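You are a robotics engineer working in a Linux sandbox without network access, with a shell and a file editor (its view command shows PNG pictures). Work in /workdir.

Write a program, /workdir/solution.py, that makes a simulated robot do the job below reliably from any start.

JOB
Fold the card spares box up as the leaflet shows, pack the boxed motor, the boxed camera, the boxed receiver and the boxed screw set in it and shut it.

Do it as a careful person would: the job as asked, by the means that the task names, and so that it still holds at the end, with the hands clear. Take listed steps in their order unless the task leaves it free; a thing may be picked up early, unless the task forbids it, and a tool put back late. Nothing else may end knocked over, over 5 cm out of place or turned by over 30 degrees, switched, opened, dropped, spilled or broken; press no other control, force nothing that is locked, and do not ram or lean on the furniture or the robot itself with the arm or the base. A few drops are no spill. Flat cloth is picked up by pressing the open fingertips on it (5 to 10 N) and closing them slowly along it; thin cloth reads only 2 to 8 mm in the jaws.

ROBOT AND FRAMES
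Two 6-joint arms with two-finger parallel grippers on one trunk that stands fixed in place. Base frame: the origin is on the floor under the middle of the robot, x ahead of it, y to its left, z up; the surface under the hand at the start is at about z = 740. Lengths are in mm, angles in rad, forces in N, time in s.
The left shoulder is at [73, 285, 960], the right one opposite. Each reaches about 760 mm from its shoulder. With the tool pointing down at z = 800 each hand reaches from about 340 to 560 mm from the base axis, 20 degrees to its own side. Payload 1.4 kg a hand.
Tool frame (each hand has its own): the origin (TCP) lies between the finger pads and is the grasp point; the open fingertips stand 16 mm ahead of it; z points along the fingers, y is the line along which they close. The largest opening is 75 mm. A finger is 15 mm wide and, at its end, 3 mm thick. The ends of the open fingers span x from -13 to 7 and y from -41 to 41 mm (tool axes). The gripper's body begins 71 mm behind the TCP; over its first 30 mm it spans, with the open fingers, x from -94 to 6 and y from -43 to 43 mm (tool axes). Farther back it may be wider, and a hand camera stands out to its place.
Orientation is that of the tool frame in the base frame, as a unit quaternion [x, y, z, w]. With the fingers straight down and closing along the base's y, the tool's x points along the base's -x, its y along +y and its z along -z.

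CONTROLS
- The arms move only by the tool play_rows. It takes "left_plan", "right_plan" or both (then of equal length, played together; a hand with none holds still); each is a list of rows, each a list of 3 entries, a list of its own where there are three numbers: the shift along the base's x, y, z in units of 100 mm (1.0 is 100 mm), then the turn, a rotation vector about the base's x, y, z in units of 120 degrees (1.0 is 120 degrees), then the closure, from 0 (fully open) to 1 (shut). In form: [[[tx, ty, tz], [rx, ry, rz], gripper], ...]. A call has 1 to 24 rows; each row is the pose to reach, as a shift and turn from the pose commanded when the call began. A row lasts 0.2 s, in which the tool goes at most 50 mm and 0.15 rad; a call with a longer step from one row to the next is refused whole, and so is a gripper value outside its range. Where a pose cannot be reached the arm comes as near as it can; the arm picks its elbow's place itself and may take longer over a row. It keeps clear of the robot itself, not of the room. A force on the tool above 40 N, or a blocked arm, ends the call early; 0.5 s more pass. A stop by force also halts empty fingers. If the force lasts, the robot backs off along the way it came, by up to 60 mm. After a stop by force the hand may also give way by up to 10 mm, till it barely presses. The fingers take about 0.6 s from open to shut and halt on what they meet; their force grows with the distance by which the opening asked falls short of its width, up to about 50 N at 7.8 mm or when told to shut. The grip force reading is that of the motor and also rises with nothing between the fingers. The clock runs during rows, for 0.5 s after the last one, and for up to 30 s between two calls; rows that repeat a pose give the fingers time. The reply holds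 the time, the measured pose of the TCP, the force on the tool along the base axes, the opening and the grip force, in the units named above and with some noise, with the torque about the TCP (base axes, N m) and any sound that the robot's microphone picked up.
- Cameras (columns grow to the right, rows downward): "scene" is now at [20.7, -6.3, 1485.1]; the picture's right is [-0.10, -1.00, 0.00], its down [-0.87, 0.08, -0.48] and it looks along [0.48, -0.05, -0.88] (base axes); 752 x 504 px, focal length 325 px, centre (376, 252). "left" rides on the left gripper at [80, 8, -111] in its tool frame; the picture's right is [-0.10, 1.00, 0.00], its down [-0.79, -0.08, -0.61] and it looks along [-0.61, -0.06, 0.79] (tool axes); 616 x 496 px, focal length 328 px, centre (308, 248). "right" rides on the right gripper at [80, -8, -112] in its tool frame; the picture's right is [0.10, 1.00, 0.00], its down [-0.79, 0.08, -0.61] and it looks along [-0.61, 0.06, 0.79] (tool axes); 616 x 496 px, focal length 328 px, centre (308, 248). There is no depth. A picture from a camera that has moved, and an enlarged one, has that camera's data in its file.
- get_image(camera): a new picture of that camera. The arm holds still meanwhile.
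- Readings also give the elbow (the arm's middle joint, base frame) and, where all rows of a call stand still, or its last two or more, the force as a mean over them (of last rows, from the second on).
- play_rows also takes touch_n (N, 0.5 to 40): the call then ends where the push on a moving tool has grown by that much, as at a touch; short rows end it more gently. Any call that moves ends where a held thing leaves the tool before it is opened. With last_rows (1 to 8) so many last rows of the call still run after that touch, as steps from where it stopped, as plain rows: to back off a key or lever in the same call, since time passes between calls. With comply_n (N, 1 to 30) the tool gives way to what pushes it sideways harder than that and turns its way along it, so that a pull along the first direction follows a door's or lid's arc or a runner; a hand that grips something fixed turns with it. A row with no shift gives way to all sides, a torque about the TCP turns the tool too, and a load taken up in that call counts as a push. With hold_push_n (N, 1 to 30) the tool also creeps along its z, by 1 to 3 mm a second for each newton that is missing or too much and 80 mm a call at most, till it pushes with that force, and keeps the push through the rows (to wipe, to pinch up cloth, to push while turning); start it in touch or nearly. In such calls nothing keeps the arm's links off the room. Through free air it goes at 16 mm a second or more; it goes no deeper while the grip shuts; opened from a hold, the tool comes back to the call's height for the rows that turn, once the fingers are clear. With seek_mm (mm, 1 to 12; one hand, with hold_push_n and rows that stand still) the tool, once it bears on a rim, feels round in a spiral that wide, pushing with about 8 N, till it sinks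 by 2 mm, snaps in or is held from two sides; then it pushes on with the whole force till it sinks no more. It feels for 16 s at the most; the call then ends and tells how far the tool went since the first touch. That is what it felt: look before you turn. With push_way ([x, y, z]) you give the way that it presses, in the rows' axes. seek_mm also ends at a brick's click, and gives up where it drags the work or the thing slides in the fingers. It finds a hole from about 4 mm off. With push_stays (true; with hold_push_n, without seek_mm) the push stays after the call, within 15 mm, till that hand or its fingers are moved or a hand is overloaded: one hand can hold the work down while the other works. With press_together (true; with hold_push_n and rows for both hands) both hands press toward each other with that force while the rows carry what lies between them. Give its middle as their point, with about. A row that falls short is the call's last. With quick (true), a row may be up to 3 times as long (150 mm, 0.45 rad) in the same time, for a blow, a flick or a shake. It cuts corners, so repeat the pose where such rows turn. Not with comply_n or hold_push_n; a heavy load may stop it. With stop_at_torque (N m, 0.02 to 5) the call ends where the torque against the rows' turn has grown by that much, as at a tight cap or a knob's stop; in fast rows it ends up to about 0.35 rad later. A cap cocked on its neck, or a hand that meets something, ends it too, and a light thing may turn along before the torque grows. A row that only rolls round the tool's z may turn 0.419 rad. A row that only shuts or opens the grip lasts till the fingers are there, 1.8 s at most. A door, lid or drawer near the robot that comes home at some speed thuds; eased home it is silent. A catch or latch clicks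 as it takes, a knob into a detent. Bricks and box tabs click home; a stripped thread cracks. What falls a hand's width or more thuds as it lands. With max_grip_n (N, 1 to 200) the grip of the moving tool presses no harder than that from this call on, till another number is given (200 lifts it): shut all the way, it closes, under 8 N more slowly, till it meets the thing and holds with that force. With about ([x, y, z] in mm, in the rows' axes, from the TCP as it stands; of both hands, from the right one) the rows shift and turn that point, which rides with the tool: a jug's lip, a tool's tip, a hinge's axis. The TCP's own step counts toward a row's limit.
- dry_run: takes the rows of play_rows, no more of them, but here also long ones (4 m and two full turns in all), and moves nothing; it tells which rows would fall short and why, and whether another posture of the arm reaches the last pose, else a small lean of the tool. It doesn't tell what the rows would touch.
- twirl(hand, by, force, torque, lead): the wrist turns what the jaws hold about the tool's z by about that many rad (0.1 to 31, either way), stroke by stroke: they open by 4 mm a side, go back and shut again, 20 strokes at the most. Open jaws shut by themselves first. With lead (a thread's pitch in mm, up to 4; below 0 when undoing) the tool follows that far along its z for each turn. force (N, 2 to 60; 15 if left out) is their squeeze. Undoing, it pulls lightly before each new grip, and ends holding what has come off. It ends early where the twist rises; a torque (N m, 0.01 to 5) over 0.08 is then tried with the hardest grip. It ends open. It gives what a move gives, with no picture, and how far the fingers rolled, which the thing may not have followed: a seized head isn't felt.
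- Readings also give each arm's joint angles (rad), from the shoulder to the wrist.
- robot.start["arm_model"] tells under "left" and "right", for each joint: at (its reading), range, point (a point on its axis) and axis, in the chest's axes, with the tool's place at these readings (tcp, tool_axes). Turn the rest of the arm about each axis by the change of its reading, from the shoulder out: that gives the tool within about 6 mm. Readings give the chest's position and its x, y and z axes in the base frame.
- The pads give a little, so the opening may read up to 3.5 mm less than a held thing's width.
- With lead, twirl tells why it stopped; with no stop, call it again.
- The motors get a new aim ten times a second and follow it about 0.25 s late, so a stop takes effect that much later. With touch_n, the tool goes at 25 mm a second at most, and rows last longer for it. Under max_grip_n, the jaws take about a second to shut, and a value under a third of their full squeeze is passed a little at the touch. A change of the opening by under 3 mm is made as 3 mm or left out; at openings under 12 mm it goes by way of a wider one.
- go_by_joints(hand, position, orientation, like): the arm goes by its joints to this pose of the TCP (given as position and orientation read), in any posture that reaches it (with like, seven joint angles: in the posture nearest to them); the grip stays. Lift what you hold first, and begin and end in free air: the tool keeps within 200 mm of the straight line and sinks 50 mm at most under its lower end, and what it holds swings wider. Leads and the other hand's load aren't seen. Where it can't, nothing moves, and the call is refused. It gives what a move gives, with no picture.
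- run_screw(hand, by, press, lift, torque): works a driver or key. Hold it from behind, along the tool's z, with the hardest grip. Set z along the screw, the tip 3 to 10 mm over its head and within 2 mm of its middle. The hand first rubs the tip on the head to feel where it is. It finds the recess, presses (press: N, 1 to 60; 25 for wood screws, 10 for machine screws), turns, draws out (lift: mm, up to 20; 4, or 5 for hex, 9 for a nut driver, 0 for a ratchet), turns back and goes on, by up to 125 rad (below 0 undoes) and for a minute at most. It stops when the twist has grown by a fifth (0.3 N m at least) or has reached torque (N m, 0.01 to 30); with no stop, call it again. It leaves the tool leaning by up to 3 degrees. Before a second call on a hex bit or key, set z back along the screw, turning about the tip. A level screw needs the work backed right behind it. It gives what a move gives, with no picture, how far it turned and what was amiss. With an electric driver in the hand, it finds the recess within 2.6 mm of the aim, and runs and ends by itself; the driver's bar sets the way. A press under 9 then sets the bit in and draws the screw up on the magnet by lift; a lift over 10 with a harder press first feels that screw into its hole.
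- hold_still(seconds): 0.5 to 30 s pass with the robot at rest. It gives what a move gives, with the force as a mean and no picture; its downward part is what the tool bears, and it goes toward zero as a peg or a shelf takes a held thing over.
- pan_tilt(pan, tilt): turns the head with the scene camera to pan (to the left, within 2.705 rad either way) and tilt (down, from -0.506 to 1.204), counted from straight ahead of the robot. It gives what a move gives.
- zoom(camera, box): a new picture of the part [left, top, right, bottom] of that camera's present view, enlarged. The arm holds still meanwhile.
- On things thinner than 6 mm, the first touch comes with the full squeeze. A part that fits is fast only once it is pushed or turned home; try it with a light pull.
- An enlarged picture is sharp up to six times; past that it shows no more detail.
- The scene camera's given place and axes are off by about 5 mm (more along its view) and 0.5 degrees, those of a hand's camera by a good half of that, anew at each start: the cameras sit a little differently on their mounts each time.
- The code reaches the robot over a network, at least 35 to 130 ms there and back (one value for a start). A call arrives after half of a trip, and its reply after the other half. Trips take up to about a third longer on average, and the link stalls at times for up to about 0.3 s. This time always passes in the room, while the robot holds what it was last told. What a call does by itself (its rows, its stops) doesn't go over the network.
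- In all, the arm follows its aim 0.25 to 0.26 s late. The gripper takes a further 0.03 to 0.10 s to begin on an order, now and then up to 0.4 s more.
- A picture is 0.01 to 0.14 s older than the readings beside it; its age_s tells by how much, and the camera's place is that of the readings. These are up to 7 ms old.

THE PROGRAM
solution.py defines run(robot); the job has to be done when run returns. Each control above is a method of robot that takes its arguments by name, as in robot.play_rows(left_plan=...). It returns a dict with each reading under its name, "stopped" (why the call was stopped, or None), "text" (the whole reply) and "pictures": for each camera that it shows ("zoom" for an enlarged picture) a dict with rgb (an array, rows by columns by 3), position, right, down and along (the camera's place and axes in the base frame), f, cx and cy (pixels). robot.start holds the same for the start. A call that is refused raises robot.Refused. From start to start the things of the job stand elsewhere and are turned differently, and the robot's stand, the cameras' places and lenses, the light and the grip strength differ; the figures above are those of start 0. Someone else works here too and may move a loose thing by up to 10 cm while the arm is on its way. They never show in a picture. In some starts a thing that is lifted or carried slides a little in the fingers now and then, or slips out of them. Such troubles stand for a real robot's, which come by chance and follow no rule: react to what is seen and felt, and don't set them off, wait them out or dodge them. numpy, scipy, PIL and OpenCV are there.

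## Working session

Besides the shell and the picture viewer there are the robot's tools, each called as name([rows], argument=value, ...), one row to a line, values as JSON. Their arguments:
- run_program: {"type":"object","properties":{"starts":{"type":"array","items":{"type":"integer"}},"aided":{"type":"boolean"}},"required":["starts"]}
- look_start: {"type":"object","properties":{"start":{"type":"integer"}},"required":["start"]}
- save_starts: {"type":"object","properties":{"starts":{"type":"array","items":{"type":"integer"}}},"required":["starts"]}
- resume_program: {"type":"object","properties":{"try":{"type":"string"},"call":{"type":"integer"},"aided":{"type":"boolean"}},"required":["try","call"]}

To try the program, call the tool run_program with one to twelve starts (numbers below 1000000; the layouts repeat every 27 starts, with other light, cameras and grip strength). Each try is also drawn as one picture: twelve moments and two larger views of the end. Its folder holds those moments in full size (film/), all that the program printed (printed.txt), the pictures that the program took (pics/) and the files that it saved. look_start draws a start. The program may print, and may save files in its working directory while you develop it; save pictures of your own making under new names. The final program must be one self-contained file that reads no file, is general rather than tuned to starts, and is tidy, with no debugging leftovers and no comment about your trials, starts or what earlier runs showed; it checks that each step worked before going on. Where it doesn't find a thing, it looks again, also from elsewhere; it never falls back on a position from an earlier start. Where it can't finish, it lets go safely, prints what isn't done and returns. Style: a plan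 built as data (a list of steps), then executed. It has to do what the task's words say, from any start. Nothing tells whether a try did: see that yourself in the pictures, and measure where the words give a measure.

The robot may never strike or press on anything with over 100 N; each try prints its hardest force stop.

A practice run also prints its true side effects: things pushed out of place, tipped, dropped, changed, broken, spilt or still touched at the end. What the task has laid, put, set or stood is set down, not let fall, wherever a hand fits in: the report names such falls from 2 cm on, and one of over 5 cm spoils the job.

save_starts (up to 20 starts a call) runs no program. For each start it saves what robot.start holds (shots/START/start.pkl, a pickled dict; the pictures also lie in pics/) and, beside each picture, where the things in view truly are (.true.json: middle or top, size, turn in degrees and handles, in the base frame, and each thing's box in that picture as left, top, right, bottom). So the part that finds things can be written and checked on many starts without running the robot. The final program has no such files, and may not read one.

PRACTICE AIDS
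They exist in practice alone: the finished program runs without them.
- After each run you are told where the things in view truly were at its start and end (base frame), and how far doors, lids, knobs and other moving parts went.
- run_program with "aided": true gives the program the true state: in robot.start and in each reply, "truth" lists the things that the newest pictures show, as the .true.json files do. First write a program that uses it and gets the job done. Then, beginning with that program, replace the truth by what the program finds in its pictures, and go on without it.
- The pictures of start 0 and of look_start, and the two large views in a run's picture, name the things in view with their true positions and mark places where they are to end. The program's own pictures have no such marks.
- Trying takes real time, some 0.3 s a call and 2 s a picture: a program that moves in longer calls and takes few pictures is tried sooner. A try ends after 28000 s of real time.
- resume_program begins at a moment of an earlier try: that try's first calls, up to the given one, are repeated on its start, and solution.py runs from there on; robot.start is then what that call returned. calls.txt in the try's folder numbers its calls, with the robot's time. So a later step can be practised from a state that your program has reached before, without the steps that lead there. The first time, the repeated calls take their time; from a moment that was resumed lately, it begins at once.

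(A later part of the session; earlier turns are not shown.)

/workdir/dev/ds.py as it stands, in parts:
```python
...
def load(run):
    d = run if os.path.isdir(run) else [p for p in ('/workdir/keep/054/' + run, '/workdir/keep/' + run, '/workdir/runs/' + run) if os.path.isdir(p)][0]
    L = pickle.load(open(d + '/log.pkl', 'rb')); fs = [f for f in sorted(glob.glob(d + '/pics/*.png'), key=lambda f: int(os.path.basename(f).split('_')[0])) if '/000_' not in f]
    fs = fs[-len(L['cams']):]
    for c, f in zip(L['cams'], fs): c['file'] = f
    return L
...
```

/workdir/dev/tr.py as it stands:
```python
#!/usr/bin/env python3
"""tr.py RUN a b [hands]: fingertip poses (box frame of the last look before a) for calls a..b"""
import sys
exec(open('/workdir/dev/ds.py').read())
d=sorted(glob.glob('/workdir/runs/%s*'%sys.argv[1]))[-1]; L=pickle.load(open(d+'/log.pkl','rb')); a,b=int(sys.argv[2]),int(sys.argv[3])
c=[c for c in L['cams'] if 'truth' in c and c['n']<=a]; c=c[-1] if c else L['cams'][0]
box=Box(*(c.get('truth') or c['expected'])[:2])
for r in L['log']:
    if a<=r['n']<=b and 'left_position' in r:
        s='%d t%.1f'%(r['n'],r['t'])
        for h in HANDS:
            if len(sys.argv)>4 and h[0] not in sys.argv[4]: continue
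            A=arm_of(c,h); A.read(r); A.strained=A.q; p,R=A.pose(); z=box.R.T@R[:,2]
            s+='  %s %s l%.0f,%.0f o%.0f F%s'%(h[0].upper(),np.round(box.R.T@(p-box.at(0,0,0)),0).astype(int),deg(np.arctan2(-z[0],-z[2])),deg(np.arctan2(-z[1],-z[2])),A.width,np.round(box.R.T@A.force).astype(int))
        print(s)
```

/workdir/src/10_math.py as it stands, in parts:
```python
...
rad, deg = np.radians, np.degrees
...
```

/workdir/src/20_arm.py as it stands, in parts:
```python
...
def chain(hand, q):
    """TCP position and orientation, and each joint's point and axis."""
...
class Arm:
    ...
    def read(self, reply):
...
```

```bash
cd /workdir && export OMP_NUM_THREADS=1; python3 dev/tr.py 069_start20 426 432; python3 dev/tr.py 069_start20 444 448 l; grep -n "^42[5-9]\|^43[0-1]\|^44[3-8]" runs/069_start20/calls.txt | tr '\n' ';'; echo; X='sweep \| before \| above \| astride \| held' dev/sh 069_start10 '^MARK shut the lid 0' 45
```

```text
426 t1093.0  L [-118  269  247] l-12,-4 o0 F[-1 -1  0]  R [-38 -53  38] l19,-55 o8 F[-2 -2  4]
428 t1094.8  L [-117  269  247] l-12,-4 o0 F[ 0 -1  0]  R [-38 -53  38] l19,-55 o8 F[-2 -3  4]
429 t1099.8  L [201 178  70] l-18,46 o0 F[2 1 1]  R [-38 -53  38] l19,-55 o9 F[-3 -2  5]
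430 t1102.3  L [216 180  52] l-22,46 o0 F[1 1 0]  R [-38 -53  38] l19,-55 o9 F[-2  0  2]
431 t1105.2  L [185 190  82] l-15,47 o0 F[ 2  1 -1]  R [-38 -53  38] l19,-55 o9 F[ 0  1 -1]
432 t1108.0  L [184 189  82] l-15,47 o0 F[-1 -1 -1]  R [-30 -75 117] l19,-56 o31 F[-1  0 -2]
444 t1130.5  L [-81 271 238] l-11,-0 o0 F[ 1  0 -1]
445 t1135.3  L [229 117 112] l-12,47 o0 F[-3  0  0]
446 t1137.3  L [239 117  75] l-15,47 o0 F[2 0 0]
447 t1139.1  L [234  67  77] l-15,48 o0 F[-4  1  0]
448 t1144.7  L [ 32  49 149] l1,42 o0 F[5 1 0]
425:425 1090.7 s play_rows;426:426 1093.0 s play_rows;427:427 1093.0 s zoom;428:428 1094.8 s play_rows;429:429 1099.8 s play_rows;430:430 1102.3 s play_rows;431:431 1105.2 s play_rows;443:443 1129.1 s zoom;444:444 1130.5 s play_rows;445:445 1135.3 s play_rows;446:446 1137.3 s play_rows;447:447 1139.1 s play_rows;448:448 1144.7 s play_rows;
M shut the lid 0
420 HELD 378,170,10 m0.81 err 1,-0,0.4 p0/0 F=90 top=76 in=104 B=42 lid=-1 tk=56 L=90 lfe=90 lbe=93 lw=87 R=90 rfe=90 rbe=90 rw=86
426 120   lid=29 lf=56  | L [ 22 49 152] l0,40 F[4 2 0] R [-74 -58 41] l-0,-57 o8.4 F[-2 -2 6]
429 HELD 375,168,11 m0.67 err 1,-1,-0.0 p1/0 B=91 
M leant
438 alone  lid=67 lf=65 | L [ 23 62 189] l3,41 F[ 0 0 -2] R [-57 -32 101] l-6,-43 o23.8 F[2 2 1]
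443 backed  lid=70 lf=57 | L [34 -1 65] l21,32 F[ 0 -1 3] R [-52 -32 101] l-8,-43 o23.5 F[3 2 1]
M low
again the tuck did not go in behind the front wall
again the tuck did not go in behind the front wall
again the tuck did not go in behind the front wall
FAILED shut the lid the tuck did not go in behind the front wall
486 LOOK 375,171,14 m0.91 err -0,0,0.4 B=53 lid=39(29!) lbe=89 
M lay the lid back 0
493 HELD 363,153,-8 m0.73 err 1,0,0.1 p1/0 B=48(36!) lid=53 lw=83 
499 back  lid=12 lf=56 | L [176 41 15] l-26,1 F[-5 0 1] R [-75 -59 39] l-1,-56 o8.4 F[-1 -2 7]
505 LOOK 362,152,-8 m0.67 err 0,-1,0.7 B=11 lw=88 
M stand the lid up again 0
512 HELD 365,153,-9 m0.70 err 1,-0,0.6 p9/9 B=7 lw=85 
527 LOOK 335,158,-14 m0.66 err -0,-2,-0.0 B=53 lid=32(14!) lw=88(95!) 
M shut the lid 1
534 HELD 376,172,10 m0.79 err 1,-0,0.2 p-0/0 top=73 in=107 B=36(51!) lid=17 lw=92 
540 120  lid=51 | L [ 18 46 152] l2,40 F[3 2 0] R [-73 -58 41] l0,-56 o8.4 F[-3 0 4]
543 HELD 375,170,10 m0.64 err 2,-1,-0.2 p2/0 B=63 lid=51(64!) tk=56(44!) lw=88 
M leant
552 alone  lf=56 | L [ 23 63 187] l1,41 F[ 0 0 -1] R [-55 -36 99] l-7,-42 o21.6 F[3 1 0]
557 backed  B=33 lid=30 | L [34 4 60] l19,30 F[0 0 2] R [-54 -35 100] l-7,-43 o21.6 F[3 1 0]
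M low
574 in  B=36 | L [-14 21 31] l13,25 F[6 0 5] R [-52 9 62] l-30,-42 F[ 1 2 -2]
576 off  | L [-4 28 30] l11,23 F[-3 0 1] R [-96 -12 74] l-24,-40 F[ 2 3 -2]
578 home  | L [ 2 27 29] l4,24 F[4 1 7] R [-96 -13 73] l-24,-40 F[ 1 4 -1]
582 LOOK 373,169,11 m0.85 err -0,-1,0.2 
M lay the lid back 0
589 HELD 358,159,-7 m0.74 err 0,-0,0.1 p0/0 B=35(27!) lid=39 tk=53 lw=85 
595 back  lid=6 | L [175 41 10] l-25,1 F[-4 0 2] R [-73 -61 39] l0,-57 o8.4 F[-2 0 8]
601 LOOK 357,158,-7 m0.69 err -1,-1,0.4 B=6 lid=13 lw=88 
M stand the lid up again 0
608 HELD 362,158,-8 m0.70 err 0,-0,0.3 p10/11 rw=83
623 LOOK 337,156,-15 m0.70 err -0,-1,0.3 B=38 lid=26 tk=56 rw=87
M shut the lid 2
630 HELD 375,170,10 m0.83 err -1,0,0.4 p0/0 B=39(29!) lid=34 lw=84 
637 120  lid=46 | L [ 13 47 153] l2,40 F[3 2 0] R [-73 -57 40] l-0,-56 o8.4 F[-2 -2 5]
640 HELD 373,166,12 m0.75 err 1,-0,0.1 p2/0 top=70 B=67 lid=46(60!) tk=53(45!) lw=88 
M leant
649 alone  F=49 | L [ 22 62 190] l2,41 F[ 1 0 -2] R [-55 -31 113] l-8,-43 o21.3 F[1 0 2]
```

```bash
cd /workdir && X='sweep \| before \| above \| astride \| held' dev/sh 069_start21 '^MARK leant' 48; echo; for s in 16 19 22; do X='sweep \| before \| above \| astride \| held' dev/sh 069_start$s '^MARK lay the lid back 0' 99 | grep "back  \| 120 \|LOOK\|alone\|^M [sl][ta]" | sed 's/|.*//' | tr '\n' ';' | cut -c1-900; echo; done
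```

```text
M leant
431 alone  F=90 lid=68 lf=66 rfe=90 | L [ 28 62 186] l3,41 F[-1 -1 -2] R [-56 -33 101] l-6,-43 o21.6 F[3 2 1]
436 backed  B=86 lid=73 lf=57 rbe=89 | L [36 -1 68] l21,32 F[-1 0 7] R [-50 -33 102] l-8,-43 o21.4 F[ 3 1 -1]
M low
 # 450 stopped in row 5 (right hand): the arm was blocked (hand on something outside)
again stopped in row 5 (right hand): the arm was blocked (hand on something outside)
 # 461 stopped in row 5 (right hand): the arm was blocked (hand on something outside)
again stopped in row 5 (right hand): the arm was blocked (hand on something outside)
 # 472 stopped in row 5 (right hand): the arm was blocked (hand on something outside)
again stopped in row 5 (right hand): the arm was blocked (hand on something outside)
FAILED shut the lid stopped in row 5 (right hand): the arm was blocked (hand on something outside)
478 LOOK 372,178,16 m0.78 err 1,0,0.4 B=50 lid=43(50!) tk=56(47!) lw=87 rw=87
M lay the lid back 0
485 HELD 366,163,-8 m0.69 err 1,0,0.2 p1/0 lid=40 tk=54 lw=90 rbe=86 
491 back  lid=8 lf=56 | L [180 41 14] l-27,1 F[-3 0 1] R [-81 -59 40] l0,-57 o8.4 F[ 0 -2 10]
497 LOOK 363,162,-7 m0.57 err 0,-1,0.6 B=6 lid=13 lw=87 rbe=90 rw=83
M stand the lid up again 0
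504 HELD 365,166,-8 m0.60 err 1,-1,0.5 p11/11 lid=19 lw=83 rbe=86 rw=86
519 LOOK 337,167,-15 m0.60 err -1,-1,0.3 B=42 lid=30 lw=87 rbe=90 
M shut the lid 1
526 HELD 375,181,12 m0.69 err 0,-0,0.3 p0/0 B=37 lid=27 rbe=86 
533 120  lid=51 | L [ 16 47 149] l2,40 F[3 2 0] R [-76 -59 38] l0,-56 o8.4 F[-2 0 4]
536 HELD 375,180,12 m0.72 err 2,-0,-0.1 p3/0 B=64 lid=51(64!) rbe=90 
M leant
545 alone  rbe=86 | L [ 20 63 185] l1,41 F[ 0 -1 -2] R [-55 -29 114] l-9,-44 o23.5 F[2 0 0]
550 backed  B=35 lid=28 | L [35 4 59] l18,30 F[-1 -1 2] R [-53 -30 113] l-10,-44 o23.5 F[1 1 1]
M low
567 in  B=37 | L [-8 20 29] l10,25 F[ 4 -1 4] R [-49 9 65] l-32,-43 F[ 2 2 -3]
569 off  | L [ 2 24 28] l8,24 F[-3 -1 2] R [-98 -12 74] l-24,-40 F[ 3 3 -2]
571 home  | L [ 5 25 30] l2,24 F[4 1 9] R [-98 -13 73] l-24,-40 F[ 2 2 -1]
575 LOOK 373,180,13 m0.78 err -0,-1,0.4 B=37(47!) lid=29(3!) rbe=90 
M shut the lid 2
582 HELD 376,179,13 m0.65 err -0,0,0.9 p0/0 B=36(25!) lid=39 rbe=86 
590 120  lid=52 lf=51 | L [ 14 48 153] l2,40 F[2 3 0] R [-78 -57 39] l0,-56 o8.4 F[-1 -1 6]
593 HELD 373,177,13 m0.77 err -1,-0,0.4 p1/0 B=75 tk=51(56!) rbe=90 rw=88(82!)
M leant
602 alone  lf=68 rbe=94 | L [ 24 62 192] l1,41 F[ 0 0 -1] R [-20 -10 152] l-17,-51 o21.6 F[3 2 6]
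607 backed  B=84 lid=73 lf=56 rbe=89 | L [27 -2 74] l23,33 F[ 1 -1 9] R [-39 -24 130] l-13,-46 o21.4 F[ 0 -1 0]
M low
 # 621 stopped in row 5 (right hand): the arm was blocked (hand on something outside)
again stopped in row 5 (right hand): the arm was blocked (hand on something outside)
 # 632 stopped in row 5 (right hand): the arm was blocked (hand on something outside)
again stopped in row 5 (right hand): the arm was blocked (hand on something outside)
646 in  lid=87 lf=101 | L [20 2 56] l8,29 F[ 3 1 18] R [-67 -2 47] l-25,-38 F[-1 0 -1]
648 off  lf=90 | L [24 3 57] l7,29 F[-5 0 14] R [-94 -15 76] l-24,-39 F[ 2 3 -2]
650 home  B=87 lid=95 lf=84 | L [22 1 50] l1,29 F[-1 1 17] R [-94 -16 76] l-24,-39 F[ 2 4 -2]
656 LOOK 374,174,14 m0.86 err -0,0,-0.1 tk=84 rw=83
M press the front wall home 0

M lay the lid back 0;478 back   lid=6 lf=56 ;484 LOOK 352,120,-6 m0.79 err -1,-1,0.6 B=6 lid=15 lw=88 rw=85;M stand the lid up again 0;506 LOOK 339,119,-14 m0.72 err -1,-2,0.2 B=53 lid=26(14!) tk=56 lw=88(93!) ;519 120  lid=46  ;531 alone  lid=68 ;561 LOOK 370,134,7 m0.84 err -0,-1,-0.0 tk=84 ;569 LOOK 369,134,7 m0.91 err -1,0,-0.4 top=94(80!) in=87(100!) ;

M lay the lid back 0;497 back   lid=1 lf=56 ;503 LOOK 353,162,-6 m0.73 err -1,-1,0.5 B=5 lid=9 lw=88 rw=85;M stand the lid up again 0;525 LOOK 345,156,-16 m0.70 err -1,-1,-0.3 B=42 lid=20(15!) ;538 120  lid=42  ;550 alone  lid=61 ;598 LOOK 378,178,16 m0.88 err -0,-1,0.1 B=50(42!) lid=41(50!) tk=60(45!) lbe=89 rbe=90 ;M lay the lid back 0;611 back  lf=60 ;617 LOOK 354,163,-6 m0.71 err -1,-1,0.3 B=6 lid=9 rw=84;M stand the lid up again 0;639 LOOK 336,161,-15 m0.73 err -1,-1,0.0 B=50 lid=21(15!) ;653 120  lid=39 ;665 alone  lid=67 ;707 LOOK 366,175,14 m0.89 err -2,-1,0.2 tk=86 lw=88(82!) ;715 LOOK 366,175,14 m0.85 err -2,-1,0.2 top=94(80!)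 in=87(100!) lw=88(82!) rw=84;

M lay the lid back 0;494 back   lid=10 lf=56 ;500 LOOK 350,147,-6 m0.59 err -1,-1,0.5 B=7 lid=13 rw=84;M stand the lid up again 0;522 LOOK 347,141,-15 m0.61 err -1,-1,0.1 B=42 lid=29 tk=56 ;535 120  lid=49  ;547 alone  lf=59  ;595 LOOK 372,162,13 m0.86 err -1,-0,-0.1 B=49(40!) lid=38(50!) tk=56(45!) rbe=90 ;M lay the lid back 0;608 back  lid=9 lf=56 ;614 LOOK 359,141,-8 m0.64 err -1,-1,0.3 B=6 lid=12 lw=88 rw=84;M stand the lid up again 0;636 LOOK 338,142,-15 m0.60 err -0,-2,-0.1 top=74 B=44 lid=29 tk=56(51!) ;649 120  lid=47 ;661 alone  lf=60 ;710 LOOK 368,156,12 m0.84 err -1,0,0.2 B=49(40!) lid=38(50!) tk=56(45!) rbe=90 ;
```

```bash
cd /workdir
export OMP_NUM_THREADS=1; dev/sh 069_start25 '^MARK fold the right front ear in 0' 24; echo; dev/sh 069_start9 '^MARK pack the boxed motor 0' 12; cat > dev/q.py <<'E'
"""q.py RUN a b hand: joints per call"""
import sys
exec(open('/workdir/dev/ds.py').read())
L=pickle.load(open(sorted(glob.glob('/workdir/runs/%s*'%sys.argv[1]))[-1]+'/log.pkl','rb')); h={'l':'left','r':'right'}[sys.argv[4]]
for r in L['log']:
    if int(sys.argv[2])<=r['n']<=int(sys.argv[3]) and 'left_position' in r:
        q=np.delete(np.array(r[h+'_joint angles']),2); p,R=chain(h,q)[:2]
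        print(r['n'],'t%.1f'%r['t'],'tcp',p.round().astype(int),'z',R[:,2].round(2).tolist(),'q',deg(q).round().astype(int),'w',r[h+'_width'],r[h+'_finger_force'],'F',np.round(r[h+'_force']).astype(int))
E
python3 dev/q.py 069_start20 428 431 l;  python3 dev/q.py 069_start20 445 447 l
```

```text
M fold the right front ear in 0
125 LOOK 390,105,-8 m0.84 err -0,-0,-0.0 F=-0 top=0 in=-0 B=3 lid=1 tk=-1 L=76 lfe=71 lbe=-9 lw=1 R=85 rfe=84 rbe=-15 rw=1
M fold the left back ear in 0
 # 128 stopped in row 7 (right hand): the arm was blocked
FAILED fold the left back ear in stopped in row 7 (right hand): the arm was blocked
 # 130 stopped in row 17 (right hand): the arm was blocked
 # 131 stopped in row 7 (right hand): the arm was blocked
137 LOOK 366,92,-19 m0.85** err -1,-1,-0.2 R=70 rbe=-7 
M fold the left back ear in 1
150 LOOK 366,92,-19 m0.84 err -0,-0,-0.3 lbe=85 
M fold the right back ear in 0
163 LOOK 366,92,-19 m0.83 err -0,-0,-0.3 rbe=91 
M set the box back in place 0
 # 166 left hand out of reach, row 4 (row 4: the arm would meet the robot's body; short by 13.0 mm and 0.0 rad)
 # 167 left hand out of reach, row 1 (row 1: the arm would meet the robot's body; short by 7.0 mm and 0.0 rad)
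 # 168 left hand out of reach, row 2 (row 2: the arm would meet the robot's body; short by 3.0 mm and 0.0 rad)
 # 169 left hand out of reach, row 1 (row 1: the arm would meet the robot's body; short by 12.0 mm and 0.035 rad)
 # 170 left hand out of reach, row 1 (row 1: the arm would meet the robot's body; short by 9.0 mm and 0.0 rad)
 # 171 left hand out of reach, row 1 (row 1: the arm would meet the robot's body; short by 10.0 mm and 0.0 rad)
 # 172 left hand out of reach, row 1 (row 1: the arm would meet the robot's body; short by 8.0 mm and 0.0 rad)
 # 173 left hand out of reach, row 1 (row 1: the arm would meet the robot's body; short by 10.0 mm and 0.017 rad)
FAILED set the box back in place the left hand did not get hold of the right side
178 LOOK 366,92,-19 m0.84 err -0,-0,-0.3 
M set the box back in place 1

M pack the boxed motor 0
 sight boxed motor True uv [ -67. -226.2] hd 6 size (44, 44, 30) err [-1.6 0.9] 1 z 759 tilt 0
 # 383 stopped in row 4 (right hand): the held thing left the tool
FAILED pack the boxed motor stopped in row 4 (right hand): the held thing left the tool
388 LOOK 343,58,-15 m0.52 err -1,-1,0.2 F=90 top=79 in=100 B=42 lid=3 tk=52 L=90 lfe=90 lbe=93 lw=88 R=90 rfe=90 rbe=93 rw=88
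 sight boxed motor True 1.52 uv [ -66.3 -224. ] hd 95 size (44, 44, 30) err [-1.3 -0.1] -0 z 759 tilt 0
M pack the boxed motor 1
 sight boxed motor True uv [ -66.3 -224. ] hd 5 size (44, 44, 30) err [-1.3 -0.1] -0 z 759 tilt 0
 # 397 stopped in row 4 (right hand): the held thing left the tool
FAILED pack the boxed motor stopped in row 4 (right hand): the held thing left the tool
402 LOOK 343,58,-15 m0.52 err -1,-1,0.2 
 sight boxed motor True 1.50 uv [ -65.7 -221.1] hd 6 size (44, 44, 30) err [-2. 0.5] -0 z 759 tilt 0
428 t1094.8 tcp [298 340 999] z [0.12, 0.0, -0.99] q [ -9  -3 103  74  89  -5] w 0.0 39.7 F [0 0 0]
429 t1099.8 tcp [595 188 815] z [-0.04, -0.73, -0.68] q [ -4  84  23  80  43 105] w 0.0 39.9 F [2 1 1]
430 t1102.3 tcp [610 187 796] z [0.02, -0.74, -0.68] q [ -4  88  20  75  43 106] w 0.0 40.0 F [1 0 0]
431 t1105.2 tcp [583 203 827] z [-0.07, -0.75, -0.66] q [ -6  84  21  88  43 103] w 0.0 40.0 F [ 2  1 -1]
445 t1135.3 tcp [614 188 855] z [0.06, -0.73, -0.68] q [ -4  79  25  76  43 106] w 0.0 39.8 F [-3  0  0]
446 t1137.3 tcp [624 188 818] z [0.09, -0.73, -0.67] q [ -4  83  25  68  43 106] w 0.0 40.0 F [2 0 0]
447 t1139.1 tcp [617 139 817] z [0.08, -0.73, -0.67] q [  1  75  43  54  43 113] w 0.0 40.0 F [-4  1  0]
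```

```bash
cd /workdir && wc -l src/*.py && ls keep && cat dev/go && cat dev/e3.py
```

```text
    66 src/10_math.py
   289 src/20_arm.py
   111 src/25_box.py
   158 src/30_vision.py
   201 src/35_track.py
   124 src/37_parts.py
   115 src/40_calib.py
    68 src/45_work.py
   416 src/50_fold.py
   331 src/55_lid.py
   102 src/60_pack.py
   151 src/70_plan.py
  2132 total
044_start1
048_start1
054
055
056
057
058
060
062
064
065
066
067
068
069
50_fold_052.py
src_048
src_056
src_061
src_066
src_068
src_069
x059_start27
#!/bin/bash
# go EXP [RUN TAG]...: build with helpers and smoke test (LAY="0 2 10" for layouts)
cd /workdir; cat dev/x.py dev/p.py $1 > /tmp/e.py; shift; dev/b.sh /tmp/e.py "$@" && python3 dev/smoke.py $LAY
SEE = ['shut', 'leant', 'low', 'lay the lid']
def experiment(rig, st):
    go(Dev(rig, st))
```

```bash
cd /workdir && cat src/55_lid.py
```

```text
# A lid that stays farther over than this by itself has its tuck in.
AJAR = 155.0


def firm_ear(work, hand):
    """Hook a back ear forward and squeeze it against its side, so that it stays clear of the back wall."""
    rig, box, s = work.rig, work.box, SIDE[hand]
    spot = box.at(-35, -50 * s, CARD)
    holder = standing(rig.arm[OTHER[hand]], spot, box.R @ (-s * Y), 25)
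    press_down(rig, {OTHER[hand]: contact(spot, holder, (0, 0, 0), 0.0)}, 17)
    lean = max(5.0, 1.25 * reaching_lean(rig.arm[hand], box.at(110, 96 * s, 0)))
    R = box.R @ ry(-rad(lean)) @ frame(-Z, -X)

    def jaws(u, opening):
        return box.at(u + 6 + 31 * np.tan(rad(lean)), 96.5 * s, 14), R, opening

    approach(rig, {hand: jaws(104, 58.0)})
    rig.move({hand: [jaws(42, 58.0)]}, 50, rest=1)
    rig.move({hand: [jaws(42, 13.0)]}, rest=5)
    work.see("ear")
    rig.move({hand: [jaws(42, 58.0), jaws(42, 58.0), jaws(85, 58.0)]}, 60)
    let_up(rig, HANDS, 60)
    work.box = box.folded(hand + " back ear", 88)


def handle(work, box, push=0.0):
    """The right hand's pose on the front wall.

    work.grasp is its place along the wall, its lean and its height; work.slip how far it was seen to be off that.
    """
    along, lean, height = work.grasp
    box = box.moved(box.middle + box.R[:2, :2] @ work.slip[:2], box.heading + work.slip[2])
    return box.at(-73, along, height), box.placing("base")[0] @ rx(rad(lean)) @ frame(-Z, -Y), 0.0, -push * Z


def take_box(work, grasp):
    rig, work.slip = work.rig, np.zeros(3)
    work.grasp = (*grasp[:2], 37) if work.finished & set(PARTS) else grasp
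    pose = (*handle(work, work.box)[:2], 40.0)
    approach(rig, {"right": drawn_back(pose, 50)})
    rig.move({"right": [pose]}, 50)
    rig.move({"right": [(*pose[:2], 0.0)]}, rest=4)
    check_grip(rig, "right", "front wall", 5.0, 13.0)


def carry_box(work, place, pitch=0.0):
    path = way_to(work.box, *work.place(place))
    work.box = path[-1].pitched(pitch)
    work.rig.move({"right": [lifted(handle(work, box.pitched(2)), 3) for box in path] + [handle(work, work.box, 4)]}, 50, rest=2)


def leave_box(work, place=None):
    park(work.rig, ["left"])
    if place:
        carry_box(work, place)
    let_go(work, "right", 40.0, 30)


def bring_box(work, grasp, place, pitch=0.0):
    """Take the box by its front wall, carry it to a place and see that it has got there."""
    work.grasp, work.slip = grasp, np.zeros(3)
    if slack(work.rig.arm["right"].joints(*handle(work, work.box)[:2])) < 0.05:
        take_box(work, (-12, 30, 17))
        leave_box(work, "middle")
        work.look()
    take_box(work, grasp)
    for _ in range(2):
        carry_box(work, place, pitch)
        meant = work.box
        work.look(held=True)
        work.slip += vec(*(meant.middle - work.box.middle) @ work.box.R[:2, :2], meant.heading - work.box.heading)
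        if nearness(work.box, *work.place(place)) >= 0:
            break


def take_flap(work, panel, grip, slope, width=38.0):
    """Pinch a flap with the left hand; the closing jaws bend it up to slope."""
    rig, box = work.rig, work.box
    along, radius, skew, side = grip
    start, depth = box.folds[panel], width - radius
    slope = max(slope, start + 20)
    _, out, _, normal = box.folded(panel, slope).crease(panel)
    R = box.folded(panel, slope).pinch(panel, *grip)[1]

    def jaws(angle, opening=None, back=0.0):
        edge = box.folded(panel, angle).pinch(panel, along, width + back, skew, side)[0]
        opening = depth * np.tan(rad(slope - angle)) + CARD if opening is None else opening
        return edge - depth * out + (opening - CARD) / 2 * normal, R, opening

    approach(rig, {"left": jaws(start, 46.0, 32)}, max(SAFE_HEIGHT, jaws(start)[0][2] + 25))
    rig.move({"left": [jaws(start, 46.0, 2)]}, 40, rest=1)
    work.see("under " + panel)
    midway = jaws((start + slope) / 2)
    rig.move({"left": [(*midway[:2], 34.0)]}, 30, rest=1)
    rig.move({"left": [(*midway[:2], 0.0)]}, rest=5)
    check_grip(rig, "left", panel)
    work.box = box.folded(panel, slope)


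def bend(work, panel, grip, *stages):
    """Lead the pinched flap through stages of (its own angle, the back wall's, the lid's); the right hand lays the box flat."""
    box = work.box
    knots = np.array([(box.folds[panel], box.folds["back wall"], box.folds["lid"], box.pitch), *[(*s, 0) for s in stages]], float)
    steps = np.concatenate([np.linspace(a, b, 2 + int(np.abs(b - a).max() / 8)) for a, b in zip(knots, knots[1:])])
    boxes = [box.folded(panel, a).folded("back wall", b).folded("lid", c).pitched(d) for a, b, c, d in steps]
    work.rig.move({"left": [(*b.pinch(panel, *grip), 0.0, b.crease("lid")[1] - 2 * Z * (b.folds["back wall"] < 6)) for b in boxes],
                   "right": [handle(work, b, 5) for b in boxes]}, 70, rest=2)
    work.box = boxes[-1]


def raise_lid(work, place, pitch, edge, then=None):
    """With the box tipped, put a finger under the lid's left edge; level the box and push back wall and lid upright."""
    bring_box(work, (-42, 41, 17), place, max(0.0, pitch - work.box.folds["back wall"] / 3))
    rig, box = work.rig, work.box

    def pin(there, force, gap=0.0):
        slope = rad(there.pitch + there.folds["back wall"] + there.folds["lid"])
        R = box.R @ rz(rad(14)) @ rx(-rad(48)) @ frame(-Z, -Y)
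        normal = there.crease("lid")[3]
        spot = (FINGER_EDGE, 6.5 * min(1, 2 * slope) * np.sign(R[:, 1] @ -box.R[:, 0]), -30)
        return contact(there.at(190, edge, -gap, "lid"), R, spot, 0.0, force * normal)

    def state(pitch, back, lid):
        return box.pitched(pitch).folded("back wall", back).folded("lid", lid)

    under = pin(box, 0, 14)
    approach(rig, {"left": (under[0] + 37 * box.R[:, 1], *under[1:3])}, under[0][2] + 60)
    rig.move({"left": [under]}, 40)
    work.see("under")
    back, lid = box.folds["back wall"], box.folds["lid"]
    stages = [(box, 0.3), (state(box.pitch / 2, back / 2 + 14, lid + 2), 2.9), (state(0, max(32, back + box.pitch), lid + 3), 2.6)]
    rig.move({"left": [pin(*stage) for stage in stages], "right": [handle(work, b, 5) for b, _ in stages]}, 30)
    work.see("32")
    rig.move({"left": [pin(state(0, back, lid + 3), 2.3) for back in (45, 60, 75, 90)] + [pin(state(0, 90, 22), 3.5)]}, 60, rest=2)
    work.see("upright")
    rig.wait(5)
    rig.move({"left": [pin(state(0, back, 10), force) for back, force in ((80, 1), (65, 0.5), (48, 0), (35, 0))]}, 60)
    pose = rig.goal("left")
    rig.move({"left": [(pose[0] + 37 * box.R[:, 1], *pose[1:3])]}, 80)
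    work.box = state(0, 43, lid + 1)
    leave_box(work, then)


def fold_flap(work, panel, grasp, grip, slope, end, times, stays, then=None):
    folds = work.box.folds
    bring_box(work, grasp, panel, 0.46 * max(0.0, 14 - folds["back wall"] - 0.6 * folds["lid"]))
    take_flap(work, panel, grip, slope)
    work.see("taken")
    bend(work, panel, grip, (80, 3, 1))
    for _ in range(times):
        bend(work, panel, grip, (100, 2, 0), (end, 2, 0))
        if times > 1:
            work.rig.wait(10)
    work.see("far")
    bend(work, panel, grip, (100, 3, 1), (stays, 8, 3))
    let_go(work, "left", 36.0, 24)
    leave_box(work, then)


def touching(box, panel, u, v, R, gap=0.0):
    """Where the shut fingertips are over (u, v) of a panel's outer face when some part of the fingers touches it."""
    turn, _ = box.placing(panel)
    hull = np.array([(x, y * (3 + 0.12 * z + 0.0016 * z * z), -z) for z in range(0, 60, 3) for x in (6, -6 - 0.93 * z)
                     for y in (-1, 1)], float) @ R.T @ turn
    outline = np.array(PANELS[panel][3], np.float32)
    over = [cv2.pointPolygonTest(outline, (u + du, v + dv), False) >= 0 for du, dv, _ in hull]
    return box.at(u, v, -hull[over, 2].max() - gap, panel)


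def lid_angle(work):
    return work.box.folds["back wall"] + work.box.folds["lid"]


def lid_at(box, lid, tuck=None):
    return box.folded("back wall", 90).folded("lid", lid).folded("tuck", box.folds["tuck"] if tuck is None else tuck)


def lean_lid(work):
    """Hold the box by its front wall and push the back wall upright and the lid a third of the way over."""
    bring_box(work, (-60, 56, 37), "shutting")
    rig, box = work.rig, work.box

    def pin(back, lid, force=0.0, down=0.0, gap=0.0):
        there, total = box.folded("back wall", back).folded("lid", lid), back + lid
        R = box.R @ rz(rad(np.interp(total, (80, 112), (14, 0)))) @ rx(-rad(np.interp(total, (95, 148), (48, 33)))) @ frame(-Z, -Y)
        _, out, _, normal = there.crease("lid")
        return touching(there, "lid", 248, np.interp(total, (70, 105), (68, 45)), R, gap), R, 0.0, force * normal - down * out

    back, lid = box.folds["back wall"], box.folds["lid"]
    behind = pin(back, lid, gap=12)
    approach(rig, {"left": (behind[0] + 50 * box.R[:, 1], *behind[1:3])}, behind[0][2] + 50)
    rig.move({"left": [behind]}, 50)
    rig.move({"left": [pin(back, lid, 0.2), pin(60, lid + 2, 0.7), pin(75, lid + 4, 1.2), pin(90, lid + 5, 1.7), pin(90, 20, 2.3, 0.5),
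                       pin(90, 30, 2.1, 1.2)]}, 60, rest=1)
    work.finished.add("closing")
    work.see("120")
    let_go(work, "right", 24.0, 45)
    work.box = lid_at(box, 28)


def on_lid(box, lid, down, forward=0.0, rise=0.0):
    """The left hand's open fingertips on the lid, one at its crease: the hand's slope sets the lid's."""
    there = lid_at(box, lid)
    R = there.placing("lid")[0] @ ry(np.pi) @ rx(-rad(30)) @ frame(-Z, Y)
    return contact(there.at(168.5, 4, 0, "lid") + rise * Z, R, (FINGER_EDGE, 0, 0), FULL_OPENING, box.R @ vec(-forward, 0, -down))


def lower_lid(work):
    """The right hand draws the lid down with a fingertip on either side of its edge; then the left one holds it there."""
    rig, box = work.rig, work.box
    start = box.folds["back wall"] + box.folds["lid"] - 90

    def astride(lid, force=0.0, gap=0.0):
        there = lid_at(box, lid)
        turn = box.R @ ry(-rad(np.interp(lid, (28, 66), (-2, 9))))
        point = there.at(np.interp(lid, (28, 55), (276, 270)), -34, 0, "tuck") + 11 * turn[:, 0] + gap * Z
        return contact(point, turn @ rx(rad(44)) @ frame(-Z, -Y), (FINGER_EDGE, 0, 0), 22.0, force * there.crease("tuck")[3])

    approach(rig, {"right": astride(start, 0, 22)[:3]}, astride(start, 0, 26)[0][2])
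    work.see("above")
    rig.move({"right": [astride(start), astride(start + 5, 1.5)]}, 30, rest=1)
    work.see("astride")
    rig.move({"left": [lifted(drawn_back(rig.goal("left"), 25), 15)]}, 60)
    rig.move({"right": [astride(lid, 1.5) for lid in np.linspace(start + 5, 64, 5)]}, 40)
    work.see("alone")
    rig.travel({"left": lifted(on_lid(box, 85, 0), 85)})
    rig.move({"left": [on_lid(box, 68, 0, rise=18)]}, 80)
    rig.move({"left": [on_lid(box, 68, force) for force in (0, 0, 1.5, 3, 4.5)]}, 30, rest=1)
    work.see("backed")
    rig.move({"right": [astride(64, 0, 16)]}, 40)
    work.box = lid_at(box, 69)
    work.see("held")


def tuck_in(work):
    """Sweep the tuck in with the flat of a finger, and shut the lid past it."""
    rig, box = work.rig, work.box

    def paddle(u, w, lean, push):
        R = box.R @ ry(-rad(lean)) @ rx(rad(38)) @ frame(-Z, -Y)
        return box.at(u, 8, w), R, 0.0, box.R @ vec(push, 0, 0.35 * push)

    def reached():
        return box.R.T @ (rig.arm["right"].pose()[0] - box.at(0, 0, 0))

    def hold(push):
        """The left hand aims at the height at which it is felt to bear, so that it presses no harder than meant."""
        rise = np.clip((rig.arm["left"].pose()[0] - on_lid(box, 68, 0)[0])[2], -4, 5)
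        return on_lid(box, 68, 4.5 + 0.7 * push, 0.9 * push, rise)

    def sweep():
        height = 63.0
        rig.move({"left": [hold(0)], "right": [paddle(-104, height, -6, 0)]}, 40, rest=1)
        work.see("before")
        for u, lean, push in [(-92, -6, 0.5), (-84, 0, 2.5), (-79, 7, 3.5), (-73, 14, 4.5), (-63, 23, 5.8)]:
            height += np.clip(0.7 * (63 - reached()[2]), -2, 5)
            rig.move({"left": [hold(push)], "right": [paddle(u, height, lean, push)]}, 20, rest=1)
            work.see("sweep")
        if reached()[0] < -71:
            raise Failed("the tuck did not go in behind the front wall")
        return height

    rig.move({"right": [paddle(-100, 104, 0, 0), paddle(-106, 84, -4, 0)]}, 50)
    for last in (False, False, True):
        try:
            height = sweep()
            break
        except Failed as trouble:
            dbg("again", trouble)
            if last:
                raise
    rig.move({"left": [on_lid(box, 76, 14, 6), on_lid(box, 83, 18, 5)],
              "right": [paddle(-65, height / 2 + 29, 24, 5.5), paddle(-70, 58, 25, 4.5)]}, 15, rest=2)
    work.see("in")
    free = paddle(-82, 64, 25, 0)
    rig.move({"left": [on_lid(box, 83, 18, 1), on_lid(box, 83, 18)], "right": [free, drawn_back(free, 30)]}, 30)
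    work.see("off")


def press_lid(work):
    rig, box = work.rig, work.box
    rig.move({"left": [on_lid(box, 89, 18)]}, 15, rest=2)
    work.see("home")
    rig.wait(15)
    let_up(rig, HANDS, 80)
    work.box = lid_at(box, 92, 85)


def lay_lid_back(work):
    """Push the lid back down to the table, which takes the bend out of its crease."""
    bring_box(work, (-60, 56, 37), "second raise")
    rig, box = work.rig, work.box

    def finger(back, lid, gap=0.0):
        there = box.folded("back wall", back).folded("lid", lid)
        R = box.R @ ry(-rad(np.interp(back + lid, (10, 100), (25, 60)))) @ frame(-Z, Y)
        return there.at(175, 45, CARD + gap, "lid"), R, 0.0, -1.5 * there.crease("lid")[3] * (gap == 0)

    back, lid = box.folds["back wall"], box.folds["lid"]
    before = finger(back, lid, 12)
    approach(rig, {"left": drawn_back(before, 70)})
    rig.move({"left": [before]}, 60)
    rig.move({"left": [finger(back * share, lid) for share in np.linspace(1, 0, 5)] + [finger(0, 6)]}, 40, rest=5)
    work.see("back")
    let_up(rig, ["left"], 90)
    work.box = box.folded("back wall", 4).folded("lid", 8)
    leave_box(work)


def press_home(work):
    """Press on the front wall over both tabs, which seats them fully."""
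    rig, box = work.rig, work.box
    press_down(rig, {hand: (box.at(-73, 62 * s, 49), box.R @ rx(-s * rad(29)) @ frame(-Z, s * Y), 6.0) for hand, s in SIDE.items()}, 20)
    rig.wait(3)
    work.see("pressed")
    let_up(rig, HANDS, 60)


def shut_lid(work):
    if lid_angle(work) > AJAR:
        approach(work.rig, {"left": on_lid(work.box, 85, 0, rise=25)})
    else:
        lean_lid(work)
        work.look(held=True)
        work.mark("leant")
        lower_lid(work)
        work.mark("low")
        tuck_in(work)
    press_lid(work)
```

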